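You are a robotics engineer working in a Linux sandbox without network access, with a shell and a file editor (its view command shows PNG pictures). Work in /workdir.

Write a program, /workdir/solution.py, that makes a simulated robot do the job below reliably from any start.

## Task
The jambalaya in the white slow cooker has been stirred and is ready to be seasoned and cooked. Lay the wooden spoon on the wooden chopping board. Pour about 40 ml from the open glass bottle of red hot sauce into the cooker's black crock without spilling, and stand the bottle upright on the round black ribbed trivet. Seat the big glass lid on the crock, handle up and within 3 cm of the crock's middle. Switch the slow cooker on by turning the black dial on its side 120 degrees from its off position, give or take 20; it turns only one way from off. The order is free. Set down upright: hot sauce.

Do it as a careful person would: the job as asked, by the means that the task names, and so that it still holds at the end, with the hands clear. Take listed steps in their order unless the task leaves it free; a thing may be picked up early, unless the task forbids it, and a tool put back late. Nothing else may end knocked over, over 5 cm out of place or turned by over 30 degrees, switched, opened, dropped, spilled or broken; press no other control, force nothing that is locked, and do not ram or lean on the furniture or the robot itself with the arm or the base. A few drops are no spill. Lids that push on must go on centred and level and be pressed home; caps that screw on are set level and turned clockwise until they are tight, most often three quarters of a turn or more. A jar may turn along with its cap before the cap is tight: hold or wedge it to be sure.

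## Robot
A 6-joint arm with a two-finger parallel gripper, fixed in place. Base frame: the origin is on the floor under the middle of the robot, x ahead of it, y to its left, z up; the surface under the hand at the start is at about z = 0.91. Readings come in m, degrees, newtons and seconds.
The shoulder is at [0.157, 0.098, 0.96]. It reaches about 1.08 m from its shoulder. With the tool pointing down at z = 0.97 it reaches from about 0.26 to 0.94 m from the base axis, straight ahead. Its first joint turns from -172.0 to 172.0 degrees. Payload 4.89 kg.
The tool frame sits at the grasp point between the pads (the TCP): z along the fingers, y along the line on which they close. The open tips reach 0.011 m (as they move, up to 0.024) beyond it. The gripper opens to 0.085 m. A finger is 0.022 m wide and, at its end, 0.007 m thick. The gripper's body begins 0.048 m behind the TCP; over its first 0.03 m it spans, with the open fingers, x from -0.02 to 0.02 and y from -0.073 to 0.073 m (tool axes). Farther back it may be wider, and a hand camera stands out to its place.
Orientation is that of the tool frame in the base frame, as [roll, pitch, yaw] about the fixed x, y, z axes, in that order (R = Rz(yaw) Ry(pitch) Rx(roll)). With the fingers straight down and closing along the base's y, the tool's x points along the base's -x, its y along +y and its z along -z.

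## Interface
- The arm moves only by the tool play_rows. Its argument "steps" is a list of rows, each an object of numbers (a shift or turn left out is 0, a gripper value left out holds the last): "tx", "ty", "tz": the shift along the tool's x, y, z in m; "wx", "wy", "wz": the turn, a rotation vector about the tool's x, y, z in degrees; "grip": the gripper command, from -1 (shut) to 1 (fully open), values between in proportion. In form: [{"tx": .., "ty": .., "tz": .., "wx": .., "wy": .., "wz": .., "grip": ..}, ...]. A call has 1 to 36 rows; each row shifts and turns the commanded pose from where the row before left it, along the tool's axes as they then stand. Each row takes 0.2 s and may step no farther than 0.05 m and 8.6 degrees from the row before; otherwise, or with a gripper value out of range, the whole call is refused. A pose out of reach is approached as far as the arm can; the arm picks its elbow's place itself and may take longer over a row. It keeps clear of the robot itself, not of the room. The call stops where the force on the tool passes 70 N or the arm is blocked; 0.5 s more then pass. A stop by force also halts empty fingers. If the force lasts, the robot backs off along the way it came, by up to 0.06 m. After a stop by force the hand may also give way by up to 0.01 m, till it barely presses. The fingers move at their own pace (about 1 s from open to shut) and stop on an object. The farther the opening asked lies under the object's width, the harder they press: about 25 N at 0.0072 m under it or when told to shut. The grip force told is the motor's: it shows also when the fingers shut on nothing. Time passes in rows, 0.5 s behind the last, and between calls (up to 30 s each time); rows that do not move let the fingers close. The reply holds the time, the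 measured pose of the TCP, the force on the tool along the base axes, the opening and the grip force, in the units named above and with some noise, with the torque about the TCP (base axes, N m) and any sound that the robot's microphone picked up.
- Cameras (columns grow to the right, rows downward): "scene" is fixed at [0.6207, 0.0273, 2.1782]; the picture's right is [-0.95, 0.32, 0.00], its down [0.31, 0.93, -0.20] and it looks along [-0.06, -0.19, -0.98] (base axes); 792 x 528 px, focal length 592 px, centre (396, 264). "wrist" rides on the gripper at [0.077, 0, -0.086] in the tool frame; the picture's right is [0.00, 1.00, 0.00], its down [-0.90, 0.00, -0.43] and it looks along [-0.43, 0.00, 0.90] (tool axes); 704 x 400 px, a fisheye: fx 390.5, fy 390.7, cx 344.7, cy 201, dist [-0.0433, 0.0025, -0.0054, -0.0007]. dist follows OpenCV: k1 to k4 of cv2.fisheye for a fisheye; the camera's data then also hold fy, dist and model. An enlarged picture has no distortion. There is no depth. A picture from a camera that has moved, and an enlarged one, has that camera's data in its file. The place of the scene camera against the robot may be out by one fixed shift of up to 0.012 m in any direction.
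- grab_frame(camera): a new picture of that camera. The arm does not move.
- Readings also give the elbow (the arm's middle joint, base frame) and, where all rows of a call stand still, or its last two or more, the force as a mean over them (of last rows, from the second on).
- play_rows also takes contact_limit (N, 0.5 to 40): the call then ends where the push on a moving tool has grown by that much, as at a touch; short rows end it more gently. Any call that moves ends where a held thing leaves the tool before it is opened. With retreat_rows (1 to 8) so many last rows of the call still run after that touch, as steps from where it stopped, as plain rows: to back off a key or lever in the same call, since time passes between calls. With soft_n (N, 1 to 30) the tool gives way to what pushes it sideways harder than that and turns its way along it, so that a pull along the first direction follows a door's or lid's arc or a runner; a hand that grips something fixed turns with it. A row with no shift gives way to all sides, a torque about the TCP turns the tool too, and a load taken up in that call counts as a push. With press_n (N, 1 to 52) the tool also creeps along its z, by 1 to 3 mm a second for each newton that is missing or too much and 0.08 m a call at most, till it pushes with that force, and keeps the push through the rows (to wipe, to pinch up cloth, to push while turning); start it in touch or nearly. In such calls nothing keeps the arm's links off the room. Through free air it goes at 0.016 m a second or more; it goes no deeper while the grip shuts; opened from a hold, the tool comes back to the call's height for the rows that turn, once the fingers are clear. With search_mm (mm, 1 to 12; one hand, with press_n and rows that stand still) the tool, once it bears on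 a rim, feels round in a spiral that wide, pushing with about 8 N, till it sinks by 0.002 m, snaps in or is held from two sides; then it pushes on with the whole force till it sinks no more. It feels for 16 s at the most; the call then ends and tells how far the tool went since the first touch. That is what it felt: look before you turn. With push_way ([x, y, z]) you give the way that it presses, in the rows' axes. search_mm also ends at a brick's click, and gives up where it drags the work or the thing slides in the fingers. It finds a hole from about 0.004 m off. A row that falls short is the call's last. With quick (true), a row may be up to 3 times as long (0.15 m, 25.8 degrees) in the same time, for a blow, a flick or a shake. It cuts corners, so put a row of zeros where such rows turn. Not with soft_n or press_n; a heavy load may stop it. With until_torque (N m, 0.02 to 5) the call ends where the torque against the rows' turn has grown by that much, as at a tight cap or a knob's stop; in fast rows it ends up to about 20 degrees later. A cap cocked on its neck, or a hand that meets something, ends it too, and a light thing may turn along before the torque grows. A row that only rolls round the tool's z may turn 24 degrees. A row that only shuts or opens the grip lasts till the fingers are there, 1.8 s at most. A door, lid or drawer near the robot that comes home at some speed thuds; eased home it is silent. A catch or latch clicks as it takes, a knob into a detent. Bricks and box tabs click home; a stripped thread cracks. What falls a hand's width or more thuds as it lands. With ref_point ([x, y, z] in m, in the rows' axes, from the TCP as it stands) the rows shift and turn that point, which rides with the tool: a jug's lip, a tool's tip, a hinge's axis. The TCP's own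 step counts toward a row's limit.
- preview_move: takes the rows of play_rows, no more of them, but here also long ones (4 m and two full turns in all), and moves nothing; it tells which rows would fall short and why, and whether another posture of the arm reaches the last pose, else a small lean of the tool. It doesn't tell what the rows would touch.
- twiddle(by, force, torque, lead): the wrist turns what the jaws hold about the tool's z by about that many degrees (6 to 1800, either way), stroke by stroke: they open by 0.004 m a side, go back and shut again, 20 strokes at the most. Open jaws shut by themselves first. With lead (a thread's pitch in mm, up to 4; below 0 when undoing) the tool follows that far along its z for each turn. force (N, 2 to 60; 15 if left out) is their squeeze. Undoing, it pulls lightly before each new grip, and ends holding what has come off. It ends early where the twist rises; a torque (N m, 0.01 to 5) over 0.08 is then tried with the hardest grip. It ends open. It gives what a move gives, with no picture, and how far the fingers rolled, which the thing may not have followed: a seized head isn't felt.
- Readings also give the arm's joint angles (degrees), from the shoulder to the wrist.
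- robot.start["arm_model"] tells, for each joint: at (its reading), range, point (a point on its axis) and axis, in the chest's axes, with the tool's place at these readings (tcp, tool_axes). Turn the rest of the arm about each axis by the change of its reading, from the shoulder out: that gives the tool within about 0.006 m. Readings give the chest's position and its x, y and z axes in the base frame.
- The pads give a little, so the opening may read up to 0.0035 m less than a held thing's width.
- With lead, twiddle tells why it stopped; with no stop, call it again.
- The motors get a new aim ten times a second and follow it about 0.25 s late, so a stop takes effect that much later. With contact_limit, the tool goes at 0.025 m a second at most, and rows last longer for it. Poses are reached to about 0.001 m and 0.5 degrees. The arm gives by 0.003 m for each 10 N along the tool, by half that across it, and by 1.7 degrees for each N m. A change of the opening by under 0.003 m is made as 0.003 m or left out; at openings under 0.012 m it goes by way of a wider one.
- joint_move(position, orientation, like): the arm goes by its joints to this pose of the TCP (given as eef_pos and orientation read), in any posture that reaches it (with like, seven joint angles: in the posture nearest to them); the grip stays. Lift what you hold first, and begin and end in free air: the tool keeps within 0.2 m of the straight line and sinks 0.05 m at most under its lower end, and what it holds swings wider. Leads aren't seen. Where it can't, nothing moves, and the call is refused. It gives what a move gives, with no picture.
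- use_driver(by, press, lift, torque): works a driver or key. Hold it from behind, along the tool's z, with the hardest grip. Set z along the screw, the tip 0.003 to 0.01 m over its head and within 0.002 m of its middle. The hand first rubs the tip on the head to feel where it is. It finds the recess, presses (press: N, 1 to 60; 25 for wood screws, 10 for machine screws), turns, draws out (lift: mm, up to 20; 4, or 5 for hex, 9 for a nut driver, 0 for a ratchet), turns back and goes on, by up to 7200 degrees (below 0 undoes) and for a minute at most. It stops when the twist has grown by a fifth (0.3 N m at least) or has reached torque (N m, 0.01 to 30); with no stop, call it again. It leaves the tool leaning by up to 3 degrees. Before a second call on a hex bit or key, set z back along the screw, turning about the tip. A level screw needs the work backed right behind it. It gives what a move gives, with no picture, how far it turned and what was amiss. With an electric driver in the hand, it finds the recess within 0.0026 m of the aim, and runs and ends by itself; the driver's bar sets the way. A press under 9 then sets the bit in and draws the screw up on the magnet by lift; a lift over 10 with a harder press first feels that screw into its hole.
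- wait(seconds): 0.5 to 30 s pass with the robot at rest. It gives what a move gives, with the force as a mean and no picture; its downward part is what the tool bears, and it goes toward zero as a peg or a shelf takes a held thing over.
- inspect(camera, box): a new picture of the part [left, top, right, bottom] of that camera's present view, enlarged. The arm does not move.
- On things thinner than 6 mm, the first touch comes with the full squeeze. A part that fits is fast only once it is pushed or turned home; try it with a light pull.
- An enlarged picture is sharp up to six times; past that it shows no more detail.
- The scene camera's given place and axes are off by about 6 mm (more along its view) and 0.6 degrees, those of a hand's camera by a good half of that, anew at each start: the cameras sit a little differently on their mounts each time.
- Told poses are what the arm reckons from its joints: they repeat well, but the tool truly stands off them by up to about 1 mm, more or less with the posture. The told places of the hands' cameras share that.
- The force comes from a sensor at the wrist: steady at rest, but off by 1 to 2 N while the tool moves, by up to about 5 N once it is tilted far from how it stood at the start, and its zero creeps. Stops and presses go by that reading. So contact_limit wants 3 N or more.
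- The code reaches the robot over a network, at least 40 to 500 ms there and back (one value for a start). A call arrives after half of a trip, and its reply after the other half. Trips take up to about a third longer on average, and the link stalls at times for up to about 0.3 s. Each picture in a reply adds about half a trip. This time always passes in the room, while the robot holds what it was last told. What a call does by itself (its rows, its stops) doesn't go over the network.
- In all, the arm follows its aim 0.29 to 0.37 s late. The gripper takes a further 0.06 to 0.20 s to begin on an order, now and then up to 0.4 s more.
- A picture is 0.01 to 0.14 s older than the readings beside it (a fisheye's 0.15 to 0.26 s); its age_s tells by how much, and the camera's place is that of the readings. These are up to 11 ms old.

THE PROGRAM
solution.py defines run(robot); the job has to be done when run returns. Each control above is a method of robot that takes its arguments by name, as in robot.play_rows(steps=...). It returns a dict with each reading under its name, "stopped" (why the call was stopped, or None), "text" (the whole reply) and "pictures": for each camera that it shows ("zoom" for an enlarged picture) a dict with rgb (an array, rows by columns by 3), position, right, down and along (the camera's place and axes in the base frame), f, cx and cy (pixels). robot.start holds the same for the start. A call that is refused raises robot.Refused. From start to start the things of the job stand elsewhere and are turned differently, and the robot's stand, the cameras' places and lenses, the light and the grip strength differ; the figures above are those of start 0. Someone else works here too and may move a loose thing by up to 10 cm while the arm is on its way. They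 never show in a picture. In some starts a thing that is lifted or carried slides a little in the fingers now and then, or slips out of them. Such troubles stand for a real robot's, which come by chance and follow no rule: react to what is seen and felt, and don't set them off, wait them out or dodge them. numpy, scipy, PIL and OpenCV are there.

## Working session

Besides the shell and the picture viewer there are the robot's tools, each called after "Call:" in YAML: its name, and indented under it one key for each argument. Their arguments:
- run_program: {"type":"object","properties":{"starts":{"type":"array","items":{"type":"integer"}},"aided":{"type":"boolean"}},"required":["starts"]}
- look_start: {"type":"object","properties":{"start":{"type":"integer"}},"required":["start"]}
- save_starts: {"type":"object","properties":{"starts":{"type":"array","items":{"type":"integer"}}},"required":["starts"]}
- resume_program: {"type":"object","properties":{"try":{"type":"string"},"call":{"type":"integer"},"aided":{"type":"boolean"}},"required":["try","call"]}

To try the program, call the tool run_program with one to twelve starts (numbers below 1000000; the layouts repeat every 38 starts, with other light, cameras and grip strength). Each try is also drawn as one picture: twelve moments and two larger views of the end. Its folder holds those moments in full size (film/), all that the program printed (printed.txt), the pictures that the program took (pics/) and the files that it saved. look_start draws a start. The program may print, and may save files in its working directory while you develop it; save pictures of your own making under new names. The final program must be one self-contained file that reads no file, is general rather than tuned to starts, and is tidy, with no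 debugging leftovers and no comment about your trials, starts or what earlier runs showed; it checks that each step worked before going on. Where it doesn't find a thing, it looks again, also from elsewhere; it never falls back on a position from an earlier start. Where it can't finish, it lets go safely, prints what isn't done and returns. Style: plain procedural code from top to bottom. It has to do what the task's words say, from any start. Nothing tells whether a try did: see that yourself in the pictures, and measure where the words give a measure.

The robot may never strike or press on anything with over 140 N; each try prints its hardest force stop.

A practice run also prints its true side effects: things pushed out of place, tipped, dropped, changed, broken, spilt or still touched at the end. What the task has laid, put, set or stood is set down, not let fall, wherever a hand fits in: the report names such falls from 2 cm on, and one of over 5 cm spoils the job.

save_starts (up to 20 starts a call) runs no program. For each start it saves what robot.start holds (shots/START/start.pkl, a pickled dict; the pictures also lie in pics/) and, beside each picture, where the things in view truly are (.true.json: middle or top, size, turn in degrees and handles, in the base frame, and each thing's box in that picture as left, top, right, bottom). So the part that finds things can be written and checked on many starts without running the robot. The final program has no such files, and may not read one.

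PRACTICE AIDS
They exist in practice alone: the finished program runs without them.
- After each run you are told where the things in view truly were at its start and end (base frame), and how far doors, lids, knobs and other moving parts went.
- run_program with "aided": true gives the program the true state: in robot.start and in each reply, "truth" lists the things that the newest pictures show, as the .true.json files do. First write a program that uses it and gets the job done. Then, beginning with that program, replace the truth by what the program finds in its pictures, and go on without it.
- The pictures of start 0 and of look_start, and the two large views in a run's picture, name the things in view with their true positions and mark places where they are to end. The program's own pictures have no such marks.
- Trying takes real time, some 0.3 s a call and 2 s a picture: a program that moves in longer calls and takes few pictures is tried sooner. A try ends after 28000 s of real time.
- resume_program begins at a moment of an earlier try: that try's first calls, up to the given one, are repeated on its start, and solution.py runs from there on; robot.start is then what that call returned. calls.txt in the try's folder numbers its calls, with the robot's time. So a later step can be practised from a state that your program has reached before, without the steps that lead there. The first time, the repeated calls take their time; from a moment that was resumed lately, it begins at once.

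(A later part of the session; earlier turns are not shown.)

View /workdir/view/a1.png

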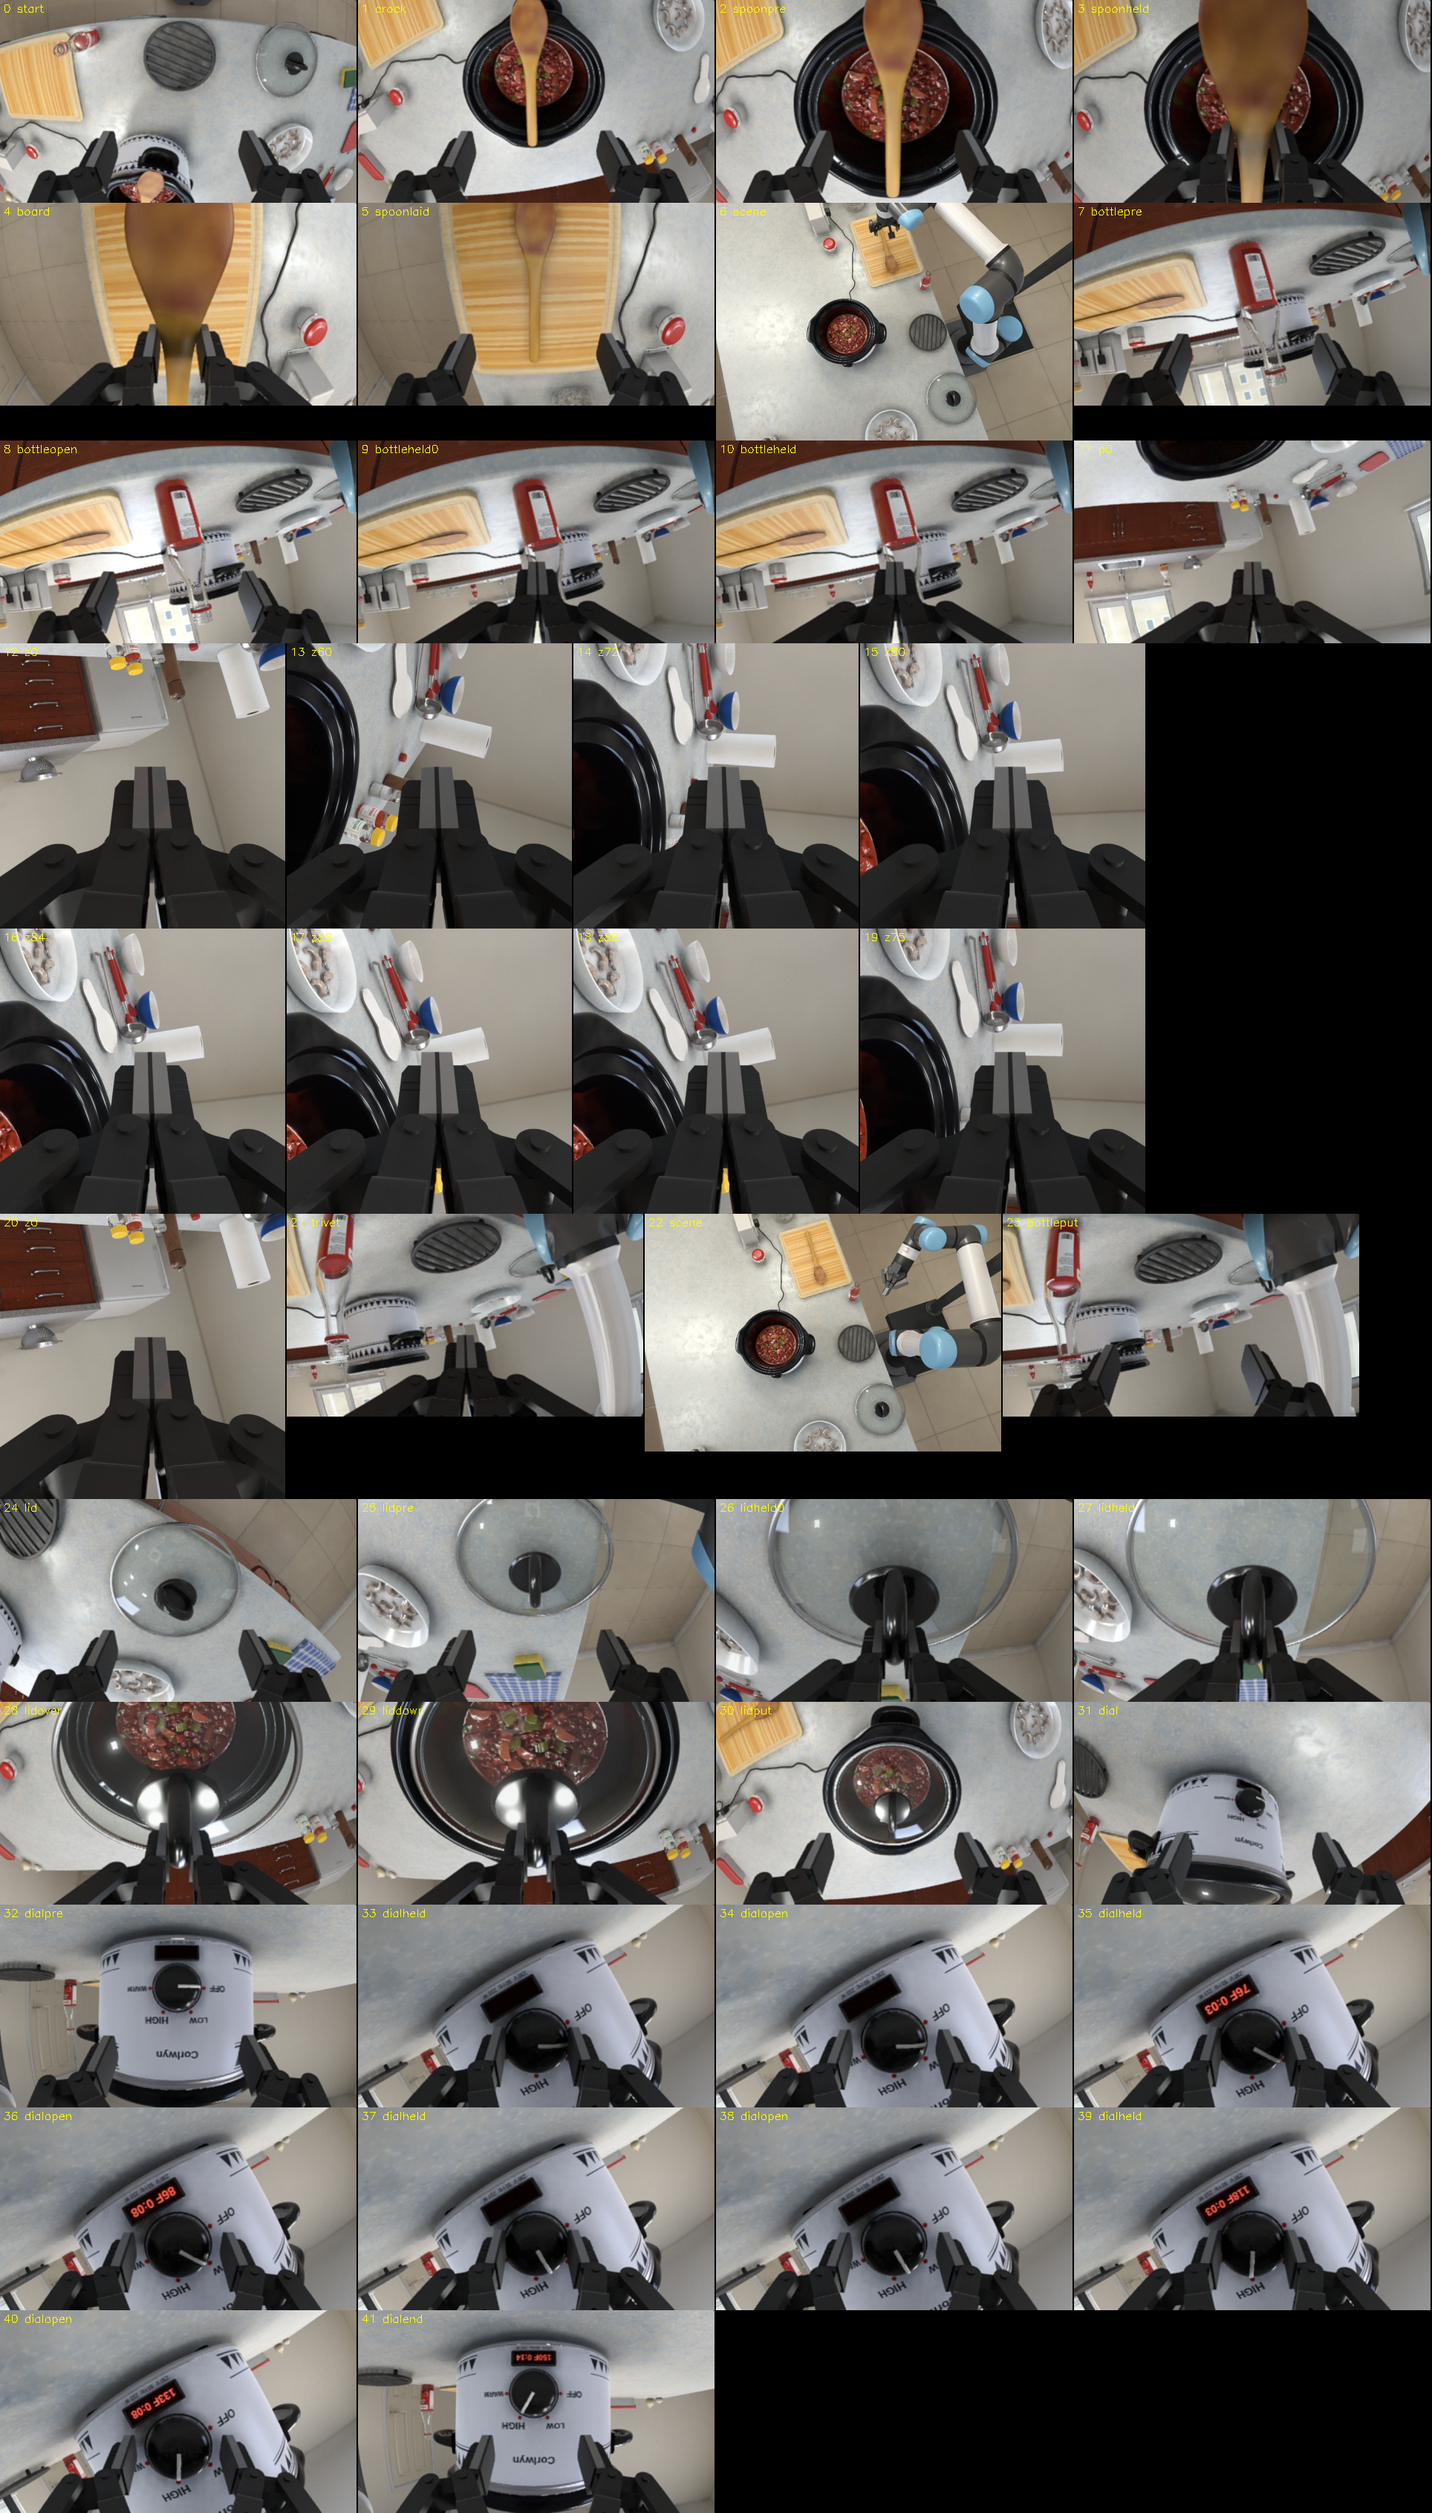

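View /workdir/view/a.png

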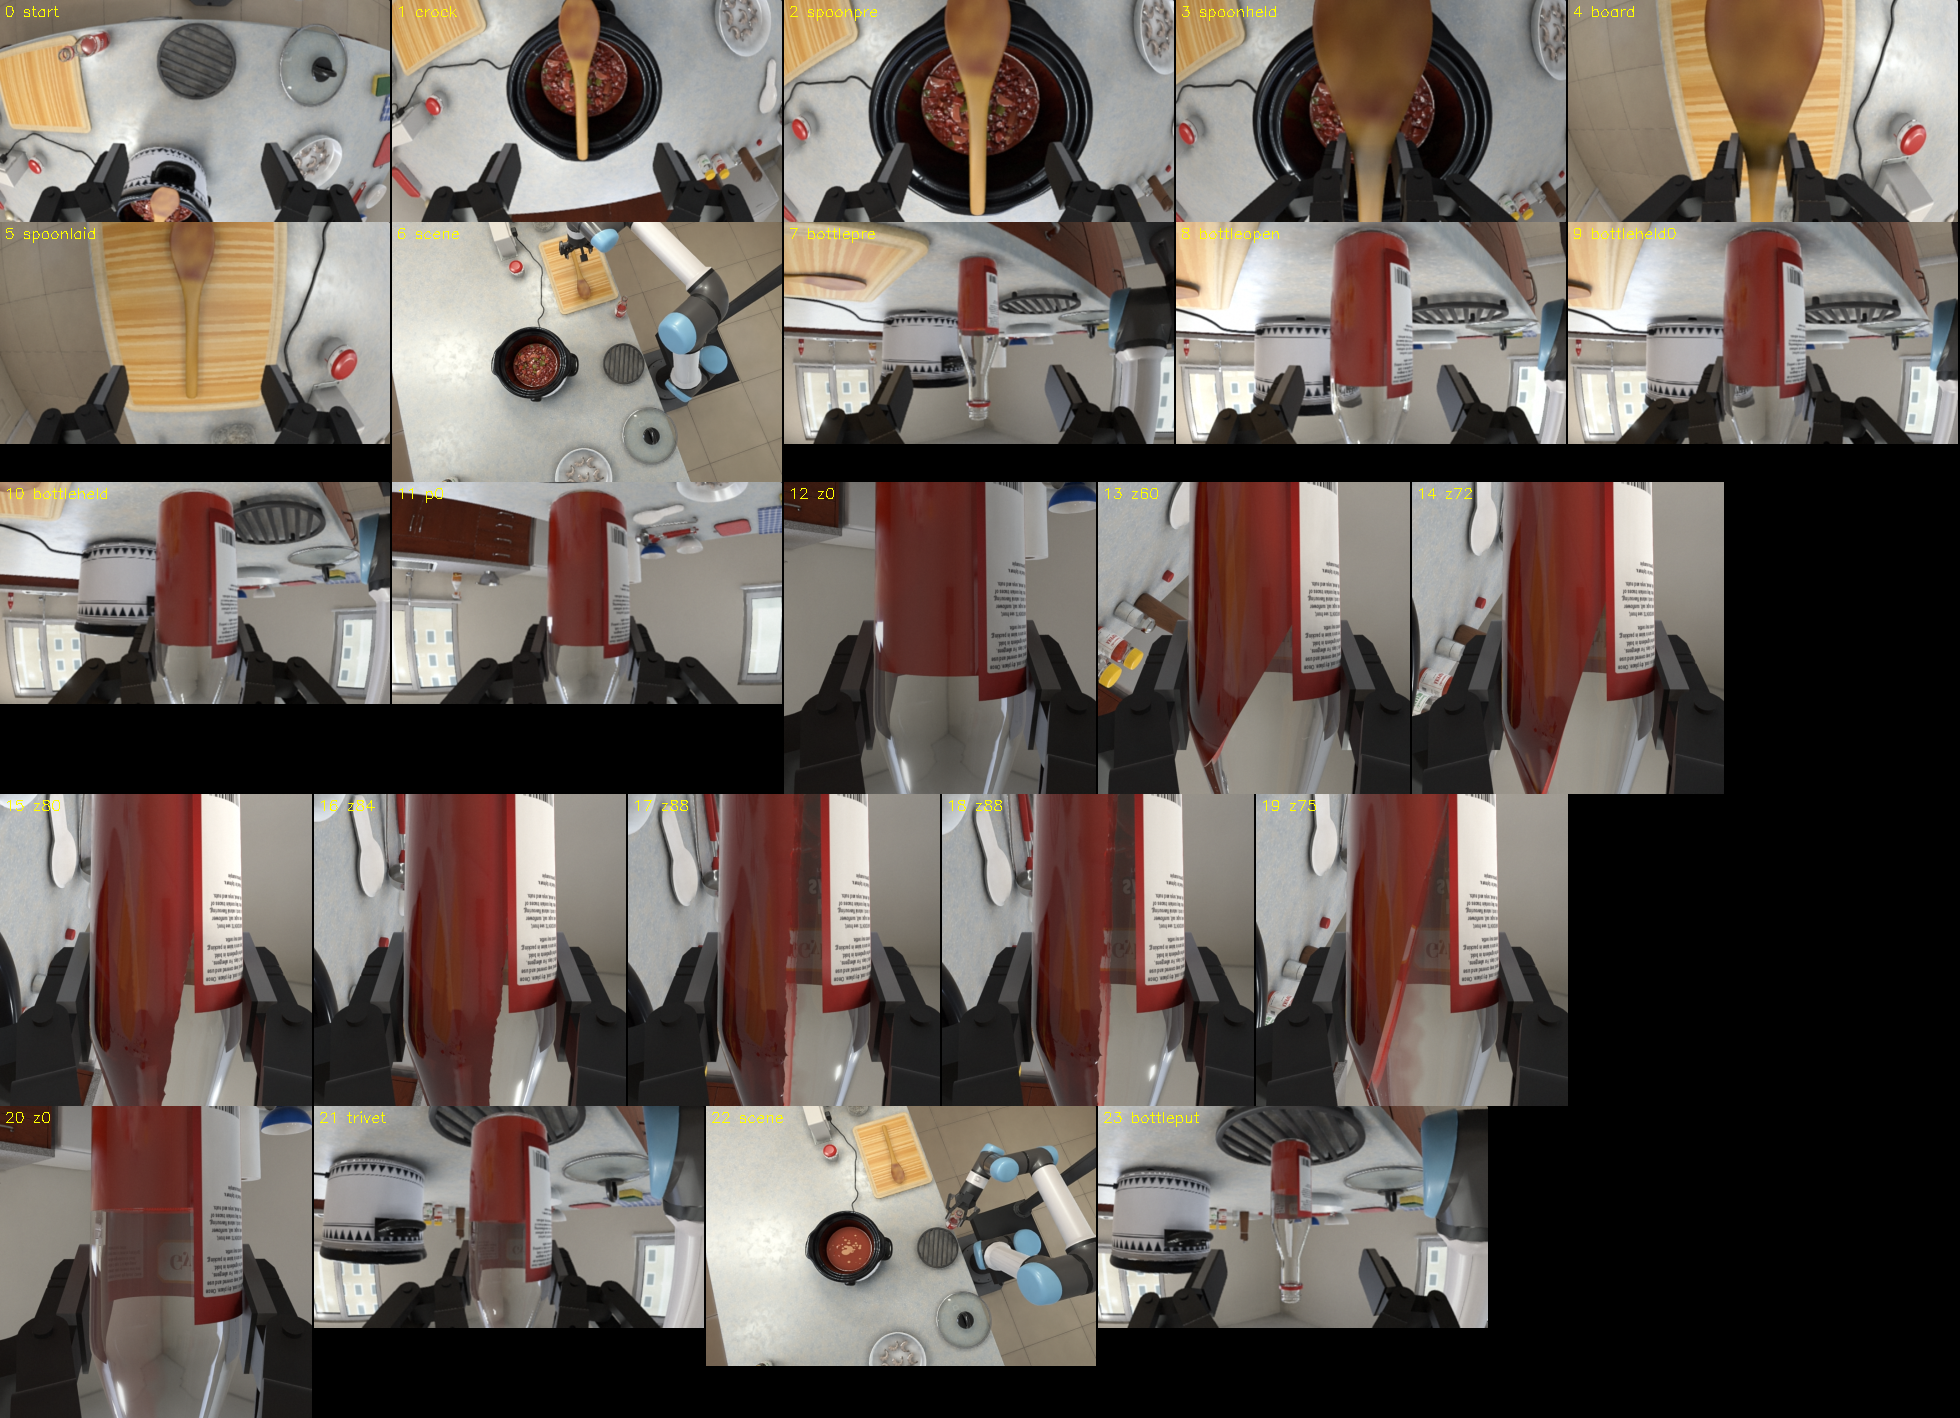

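```bash
cd /workdir && ls runs/013_start0 runs/013_start0/pics | head -30; cat runs/013_start0/printed.txt; python - <<'E'
import pickle
log=pickle.load(open(f'runs/013_start0/log.pkl','rb'))
for i in (0,22):
  for k,v in log[i][2].items(): print(k,v)
print(log[13][2])
print({k:v for k,v in log[13][1].items() if k!='rgb'})
E
```

```text
runs/013_start0:
calls.txt
film
film.png
log.pkl
pics
printed.txt
solution.py

runs/013_start0/pics:
000_scene.json
000_scene.png
000_wrist.json
000_wrist.png
002_wrist.json
002_wrist.png
006_wrist.json
006_wrist.png
009_wrist.json
009_wrist.png
019_wrist.json
019_wrist.png
023_wrist.json
023_wrist.png
032_wrist.json
032_wrist.png
034_scene.json
034_scene.png
038_wrist.json
038_wrist.png
at spoon 18.8 [ 0.7008 -0.1925  1.1265] [0.0, 0.0, -0.3] 0.0504 0.2 None
closed spoon 20.9 [ 0.7007 -0.1924  1.1267] [-0.3, 0.1, -0.1] 0.0283 25.1 None
lifted 23.5 [ 0.7001 -0.192   1.1957] [0.8, -0.3, -1.2] 0.0283 25.2 None
spoon down 39.5 [ 0.4512 -0.5594  0.9456] [0.3, -0.2, 0.4] 0.0283 24.5 stopped in row 8: the force on the tool changed by as much as was asked; the commanded pose now lies on the row's line, as far along as the tool got
[ 0.45134211 -0.55976015  0.9367    ]
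at bottle 62.4 [ 0.3343 -0.3314  0.9985] [-0.6, 1.0, -3.4] 0.0851 0.0 None
closed bottle 67.3 [ 0.3344 -0.331   0.9986] [0.1, 0.9, -3.2] 0.0444 24.9 None
lifted 72.0 [ 0.3345 -0.3307  1.0781] [-0.2, 1.4, -5.9] 0.0444 25.1 None
pour dir 65.0 [array([-45.,  16.,  66.,  84.,  30., -88.]), array([-45.,  20.,  58.,  51.,  32., -87.]), array([-45.,  27.,  57.,  29.,  33., -84.]), array([-45.,  32.,  56.,  15.,  34., -82.]), array([-45.,  37.,  51.,   1.,  34., -81.])]
tilt 60 cap 154.4 90.6 [ 0.6723 -0.1332  1.2245] [-3.0, 2.0, -6.2] 0.0444 24.7 None
tilt 72 cap 152.2 94.7 [ 0.667  -0.1281  1.2057] [-3.2, 2.0, -5.3] 0.0444 24.3 None
    96.1 [-3.12  1.99 -5.54]
    98.7 [-3.13  1.97 -5.55]
tilt 80 cap 130.2 102.3 [ 0.6642 -0.1259  1.1981] [-3.5, 2.9, -5.2] 0.0444 24.9 None
    102.3 [-3.45  3.   -5.36]
    104.2 [-3.46  3.01 -5.34]
    106.1 [-3.45  2.99 -5.34]
    108.0 [-3.41  3.   -5.35]
tilt 84 cap 96.3 113.5 [ 0.6643 -0.126   1.197 ] [-3.7, 2.5, -5.0] 0.0444 24.2 None
    113.5 [-3.76  2.7  -5.07]
    115.4 [-3.74  2.69 -5.06]
    117.3 [-3.75  2.69 -5.03]
    119.3 [-3.8   2.71 -5.02]
    121.3 [-3.81  2.7  -4.98]
    123.2 [-3.8   2.74 -5.02]
tilt 88 cap 55.6 128.7 [ 0.6639 -0.1252  1.1981] [-3.8, 2.5, -5.2] 0.0444 24.1 None
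    128.7 [-3.87  2.53 -5.17]
    130.7 [-3.85  2.51 -5.09]
    132.6 [-3.84  2.51 -5.06]
    134.5 [-3.86  2.52 -5.02]
    136.4 [-3.86  2.5  -5.01]
    138.3 [-3.91  2.48 -5.01]
    140.3 [-3.88  2.52 -4.98]
    142.2 [-3.91  2.53 -4.98]
    144.1 [-3.9   2.54 -5.  ]
    146.0 [-3.88  2.54 -5.  ]
    149.4 [-3.85  2.51 -4.99]
    151.9 [-3.81  2.53 -4.98]
    153.8 [-3.82  2.53 -5.  ]
    155.8 [-3.82  2.51 -5.  ]
    157.7 [-3.78  2.53 -5.  ]
tilt 75 cap 148.3 163.7 [ 0.6661 -0.1268  1.2029] [-4.0, 3.2, -5.1] 0.0444 24.5 None
tilt 0 cap 157.2 172.1 [ 0.7327 -0.187   1.306 ] [-0.2, 1.9, -5.0] 0.0444 24.0 None
bottle down 190.8 [ 0.3972 -0.1072  1.0161] [-0.4, 1.3, -2.3] 0.0444 24.2 stopped in row 8: the force on the tool changed by as much as was asked; the commanded pose now lies on the row's line, as far along as the tool got
[ 0.39640067 -0.10702843  1.0166    ]
bamboo spoon {'name': 'bamboo spoon', 'centre': [0.73, -0.2, 1.113], 'size': [0.3, 0.058, 0.007], 'yaw': 165.0, 'tilt': 0, 'foot_top_z': [1.11, 1.117], 'handles': [[0.802, -0.219, 1.113]]}
chopping board {'name': 'chopping board', 'top': [0.45, -0.59, 0.92], 'size': [0.32, 0.22], 'yaw': -93.0}
hot sauce bottle {'name': 'hot sauce bottle', 'centre': [0.335, -0.331, 1.001], 'size': [0.046, 0.046, 0.183], 'yaw': 172.0, 'tilt': 0, 'foot_top_z': [0.91, 1.093]}
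stoneware crock {'name': 'stoneware crock', 'centre': [0.75, -0.2, 1.043], 'size': [0.295, 0.272, 0.134], 'yaw': 161.0, 'tilt': 0, 'foot_top_z': [0.976, 1.11], 'handles': [[0.618, -0.154, 1.103], [0.882, -0.246, 1.103]]}
trivet {'name': 'trivet', 'top': [0.397, -0.107, 0.928], 'size': [0.18, 0.18, 0.018], 'yaw': 66.0, 'centre': [0.397, -0.107, 0.919], 'tilt': 0, 'foot_top_z': [0.91, 0.928]}
glass lid {'name': 'glass lid', 'centre': [0.394, 0.212, 0.949], 'size': [0.23, 0.23, 0.078], 'yaw': 87.0, 'tilt': 0, 'foot_top_z': [0.91, 0.988], 'handles': [[0.394, 0.212, 0.98]]}
crock rim {'name': 'crock rim', 'top': [0.75, -0.2, 1.097], 'size': [0.024, 0.024], 'yaw': -90.0}
heat dial {'name': 'heat dial', 'centre': [0.794, -0.074, 0.978], 'handles': [[0.795, -0.07, 0.978]], 'moves': 'turns', 'axis': [-0.33, -0.95, 0.0], 'pivot': [0.791, -0.081, 0.978], 'now': 0.0, 'shut_open': [0.0, 180.0]}
bamboo spoon {'name': 'bamboo spoon', 'centre': [0.45, -0.588, 0.925], 'size': [0.3, 0.058, 0.007], 'yaw': 87.0, 'tilt': 0, 'foot_top_z': [0.921, 0.928], 'handles': [[0.446, -0.663, 0.925]]}
chopping board {'name': 'chopping board', 'top': [0.45, -0.59, 0.92], 'size': [0.32, 0.22], 'yaw': -93.0}
hot sauce bottle {'name': 'hot sauce bottle', 'centre': [0.324, -0.174, 1.079], 'size': [0.046, 0.046, 0.183], 'yaw': 176.0, 'tilt': 0, 'foot_top_z': [0.988, 1.171]}
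stoneware crock {'name': 'stoneware crock', 'centre': [0.75, -0.2, 1.043], 'size': [0.295, 0.272, 0.134], 'yaw': 161.0, 'tilt': 0, 'foot_top_z': [0.976, 1.11], 'handles': [[0.618, -0.154, 1.103], [0.882, -0.246, 1.103]]}
trivet {'name': 'trivet', 'top': [0.397, -0.107, 0.928], 'size': [0.18, 0.18, 0.018], 'yaw': 66.0, 'centre': [0.397, -0.107, 0.919], 'tilt': 0, 'foot_top_z': [0.91, 0.928]}
glass lid {'name': 'glass lid', 'centre': [0.394, 0.212, 0.949], 'size': [0.23, 0.23, 0.078], 'yaw': 87.0, 'tilt': 0, 'foot_top_z': [0.91, 0.988], 'handles': [[0.394, 0.212, 0.98]]}
crock rim {'name': 'crock rim', 'top': [0.75, -0.2, 1.097], 'size': [0.024, 0.024], 'yaw': -90.0}
heat dial {'name': 'heat dial', 'centre': [0.794, -0.074, 0.978], 'handles': [[0.795, -0.07, 0.978]], 'moves': 'turns', 'axis': [-0.33, -0.95, 0.0], 'pivot': [0.791, -0.081, 0.978], 'now': 0.0, 'shut_open': [0.0, 180.0]}
top island drawer unit drawer {'name': 'top island drawer unit drawer', 'centre': [0.541, -0.23, 0.778], 'handles': [[0.295, -0.23, 0.797]], 'moves': 'slides', 'axis': [-1.0, 0.0, 0.0], 'now': 0.0, 'shut_open': [0.0, 0.475]}
slow cooker {'name': 'slow cooker', 'centre': [0.75, -0.2, 0.998], 'size': [0.349, 0.259, 0.176], 'yaw': 161.0, 'tilt': 0, 'foot_top_z': [0.91, 1.086], 'handles': [[0.594, -0.146, 1.037], [0.906, -0.254, 1.037]]}
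{'bamboo spoon': {'name': 'bamboo spoon', 'centre': [0.45, -0.588, 0.925], 'size': [0.3, 0.058, 0.007], 'yaw': 87.0, 'tilt': 0, 'foot_top_z': [0.921, 0.928], 'handles': [[0.446, -0.663, 0.925]]}, 'chopping board': {'name': 'chopping board', 'top': [0.45, -0.59, 0.92], 'size': [0.32, 0.22], 'yaw': -93.0}, 'hot sauce bottle': {'name': 'hot sauce bottle', 'centre': [0.675, -0.135, 1.225], 'size': [0.046, 0.046, 0.183], 'yaw': -163.0, 'tilt': 60, 'foot_top_z': [1.152, 1.299]}, 'stoneware crock': {'name': 'stoneware crock', 'centre': [0.75, -0.2, 1.043], 'size': [0.295, 0.272, 0.134], 'yaw': 161.0, 'tilt': 0, 'foot_top_z': [0.976, 1.11], 'handles': [[0.618, -0.154, 1.103], [0.882, -0.246, 1.103]]}, 'trivet': {'name': 'trivet', 'top': [0.397, -0.107, 0.928], 'size': [0.18, 0.18, 0.018], 'yaw': 66.0, 'centre': [0.397, -0.107, 0.919], 'tilt': 0, 'foot_top_z': [0.91, 0.928]}, 'glass lid': {'name': 'glass lid', 'centre': [0.394, 0.212, 0.949], 'size': [0.23, 0.23, 0.078], 'yaw': 87.0, 'tilt': 0, 'foot_top_z': [0.91, 0.988], 'handles': [[0.394, 0.212, 0.98]]}, 'crock rim': {'name': 'crock rim', 'top': [0.75, -0.2, 1.097], 'size': [0.024, 0.024], 'yaw': -90.0}, 'heat dial': {'name': 'heat dial', 'centre': [0.794, -0.074, 0.978], 'handles': [[0.795, -0.07, 0.978]], 'moves': 'turns', 'axis': [-0.33, -0.95, 0.0], 'pivot': [0.791, -0.081, 0.978], 'now': 0.0, 'shut_open': [0.0, 180.0]}, 'slow cooker': {'name': 'slow cooker', 'centre': [0.75, -0.2, 0.998], 'size': [0.349, 0.259, 0.176], 'yaw': 161.0, 'tilt': 0, 'foot_top_z': [0.91, 1.086], 'handles': [[0.594, -0.146, 1.037], [0.906, -0.254, 1.037]]}}
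{'position': array([ 0.5791, -0.2016,  1.2213]), 'right': array([-0.3186,  0.3929,  0.8626]), 'down': array([ 0.7089, -0.5054,  0.492 ]), 'along': array([ 0.6293,  0.7683, -0.1176]), 'f': 880.8, 'cx': 351.1, 'cy': 216.7, 'age_s': 0.183}
```

```bash
cd /workdir && python - <<'E'
import cv2,numpy as np
for part,rng in enumerate([range(0,20),range(20,40)]):
    ims=[]
    for s in rng:
        im=cv2.imread(f'shots/{s}/pics/000_scene.png'); im=cv2.resize(im,(396,264),interpolation=cv2.INTER_AREA); cv2.putText(im,str(s),(4,16),0,0.6,(0,255,255),2); ims.append(im)
    cv2.imwrite(f'view/s{part}.png',np.vstack([np.hstack(ims[i:i+5]) for i in range(0,20,5)]))
E
```

```text
(no output)
```

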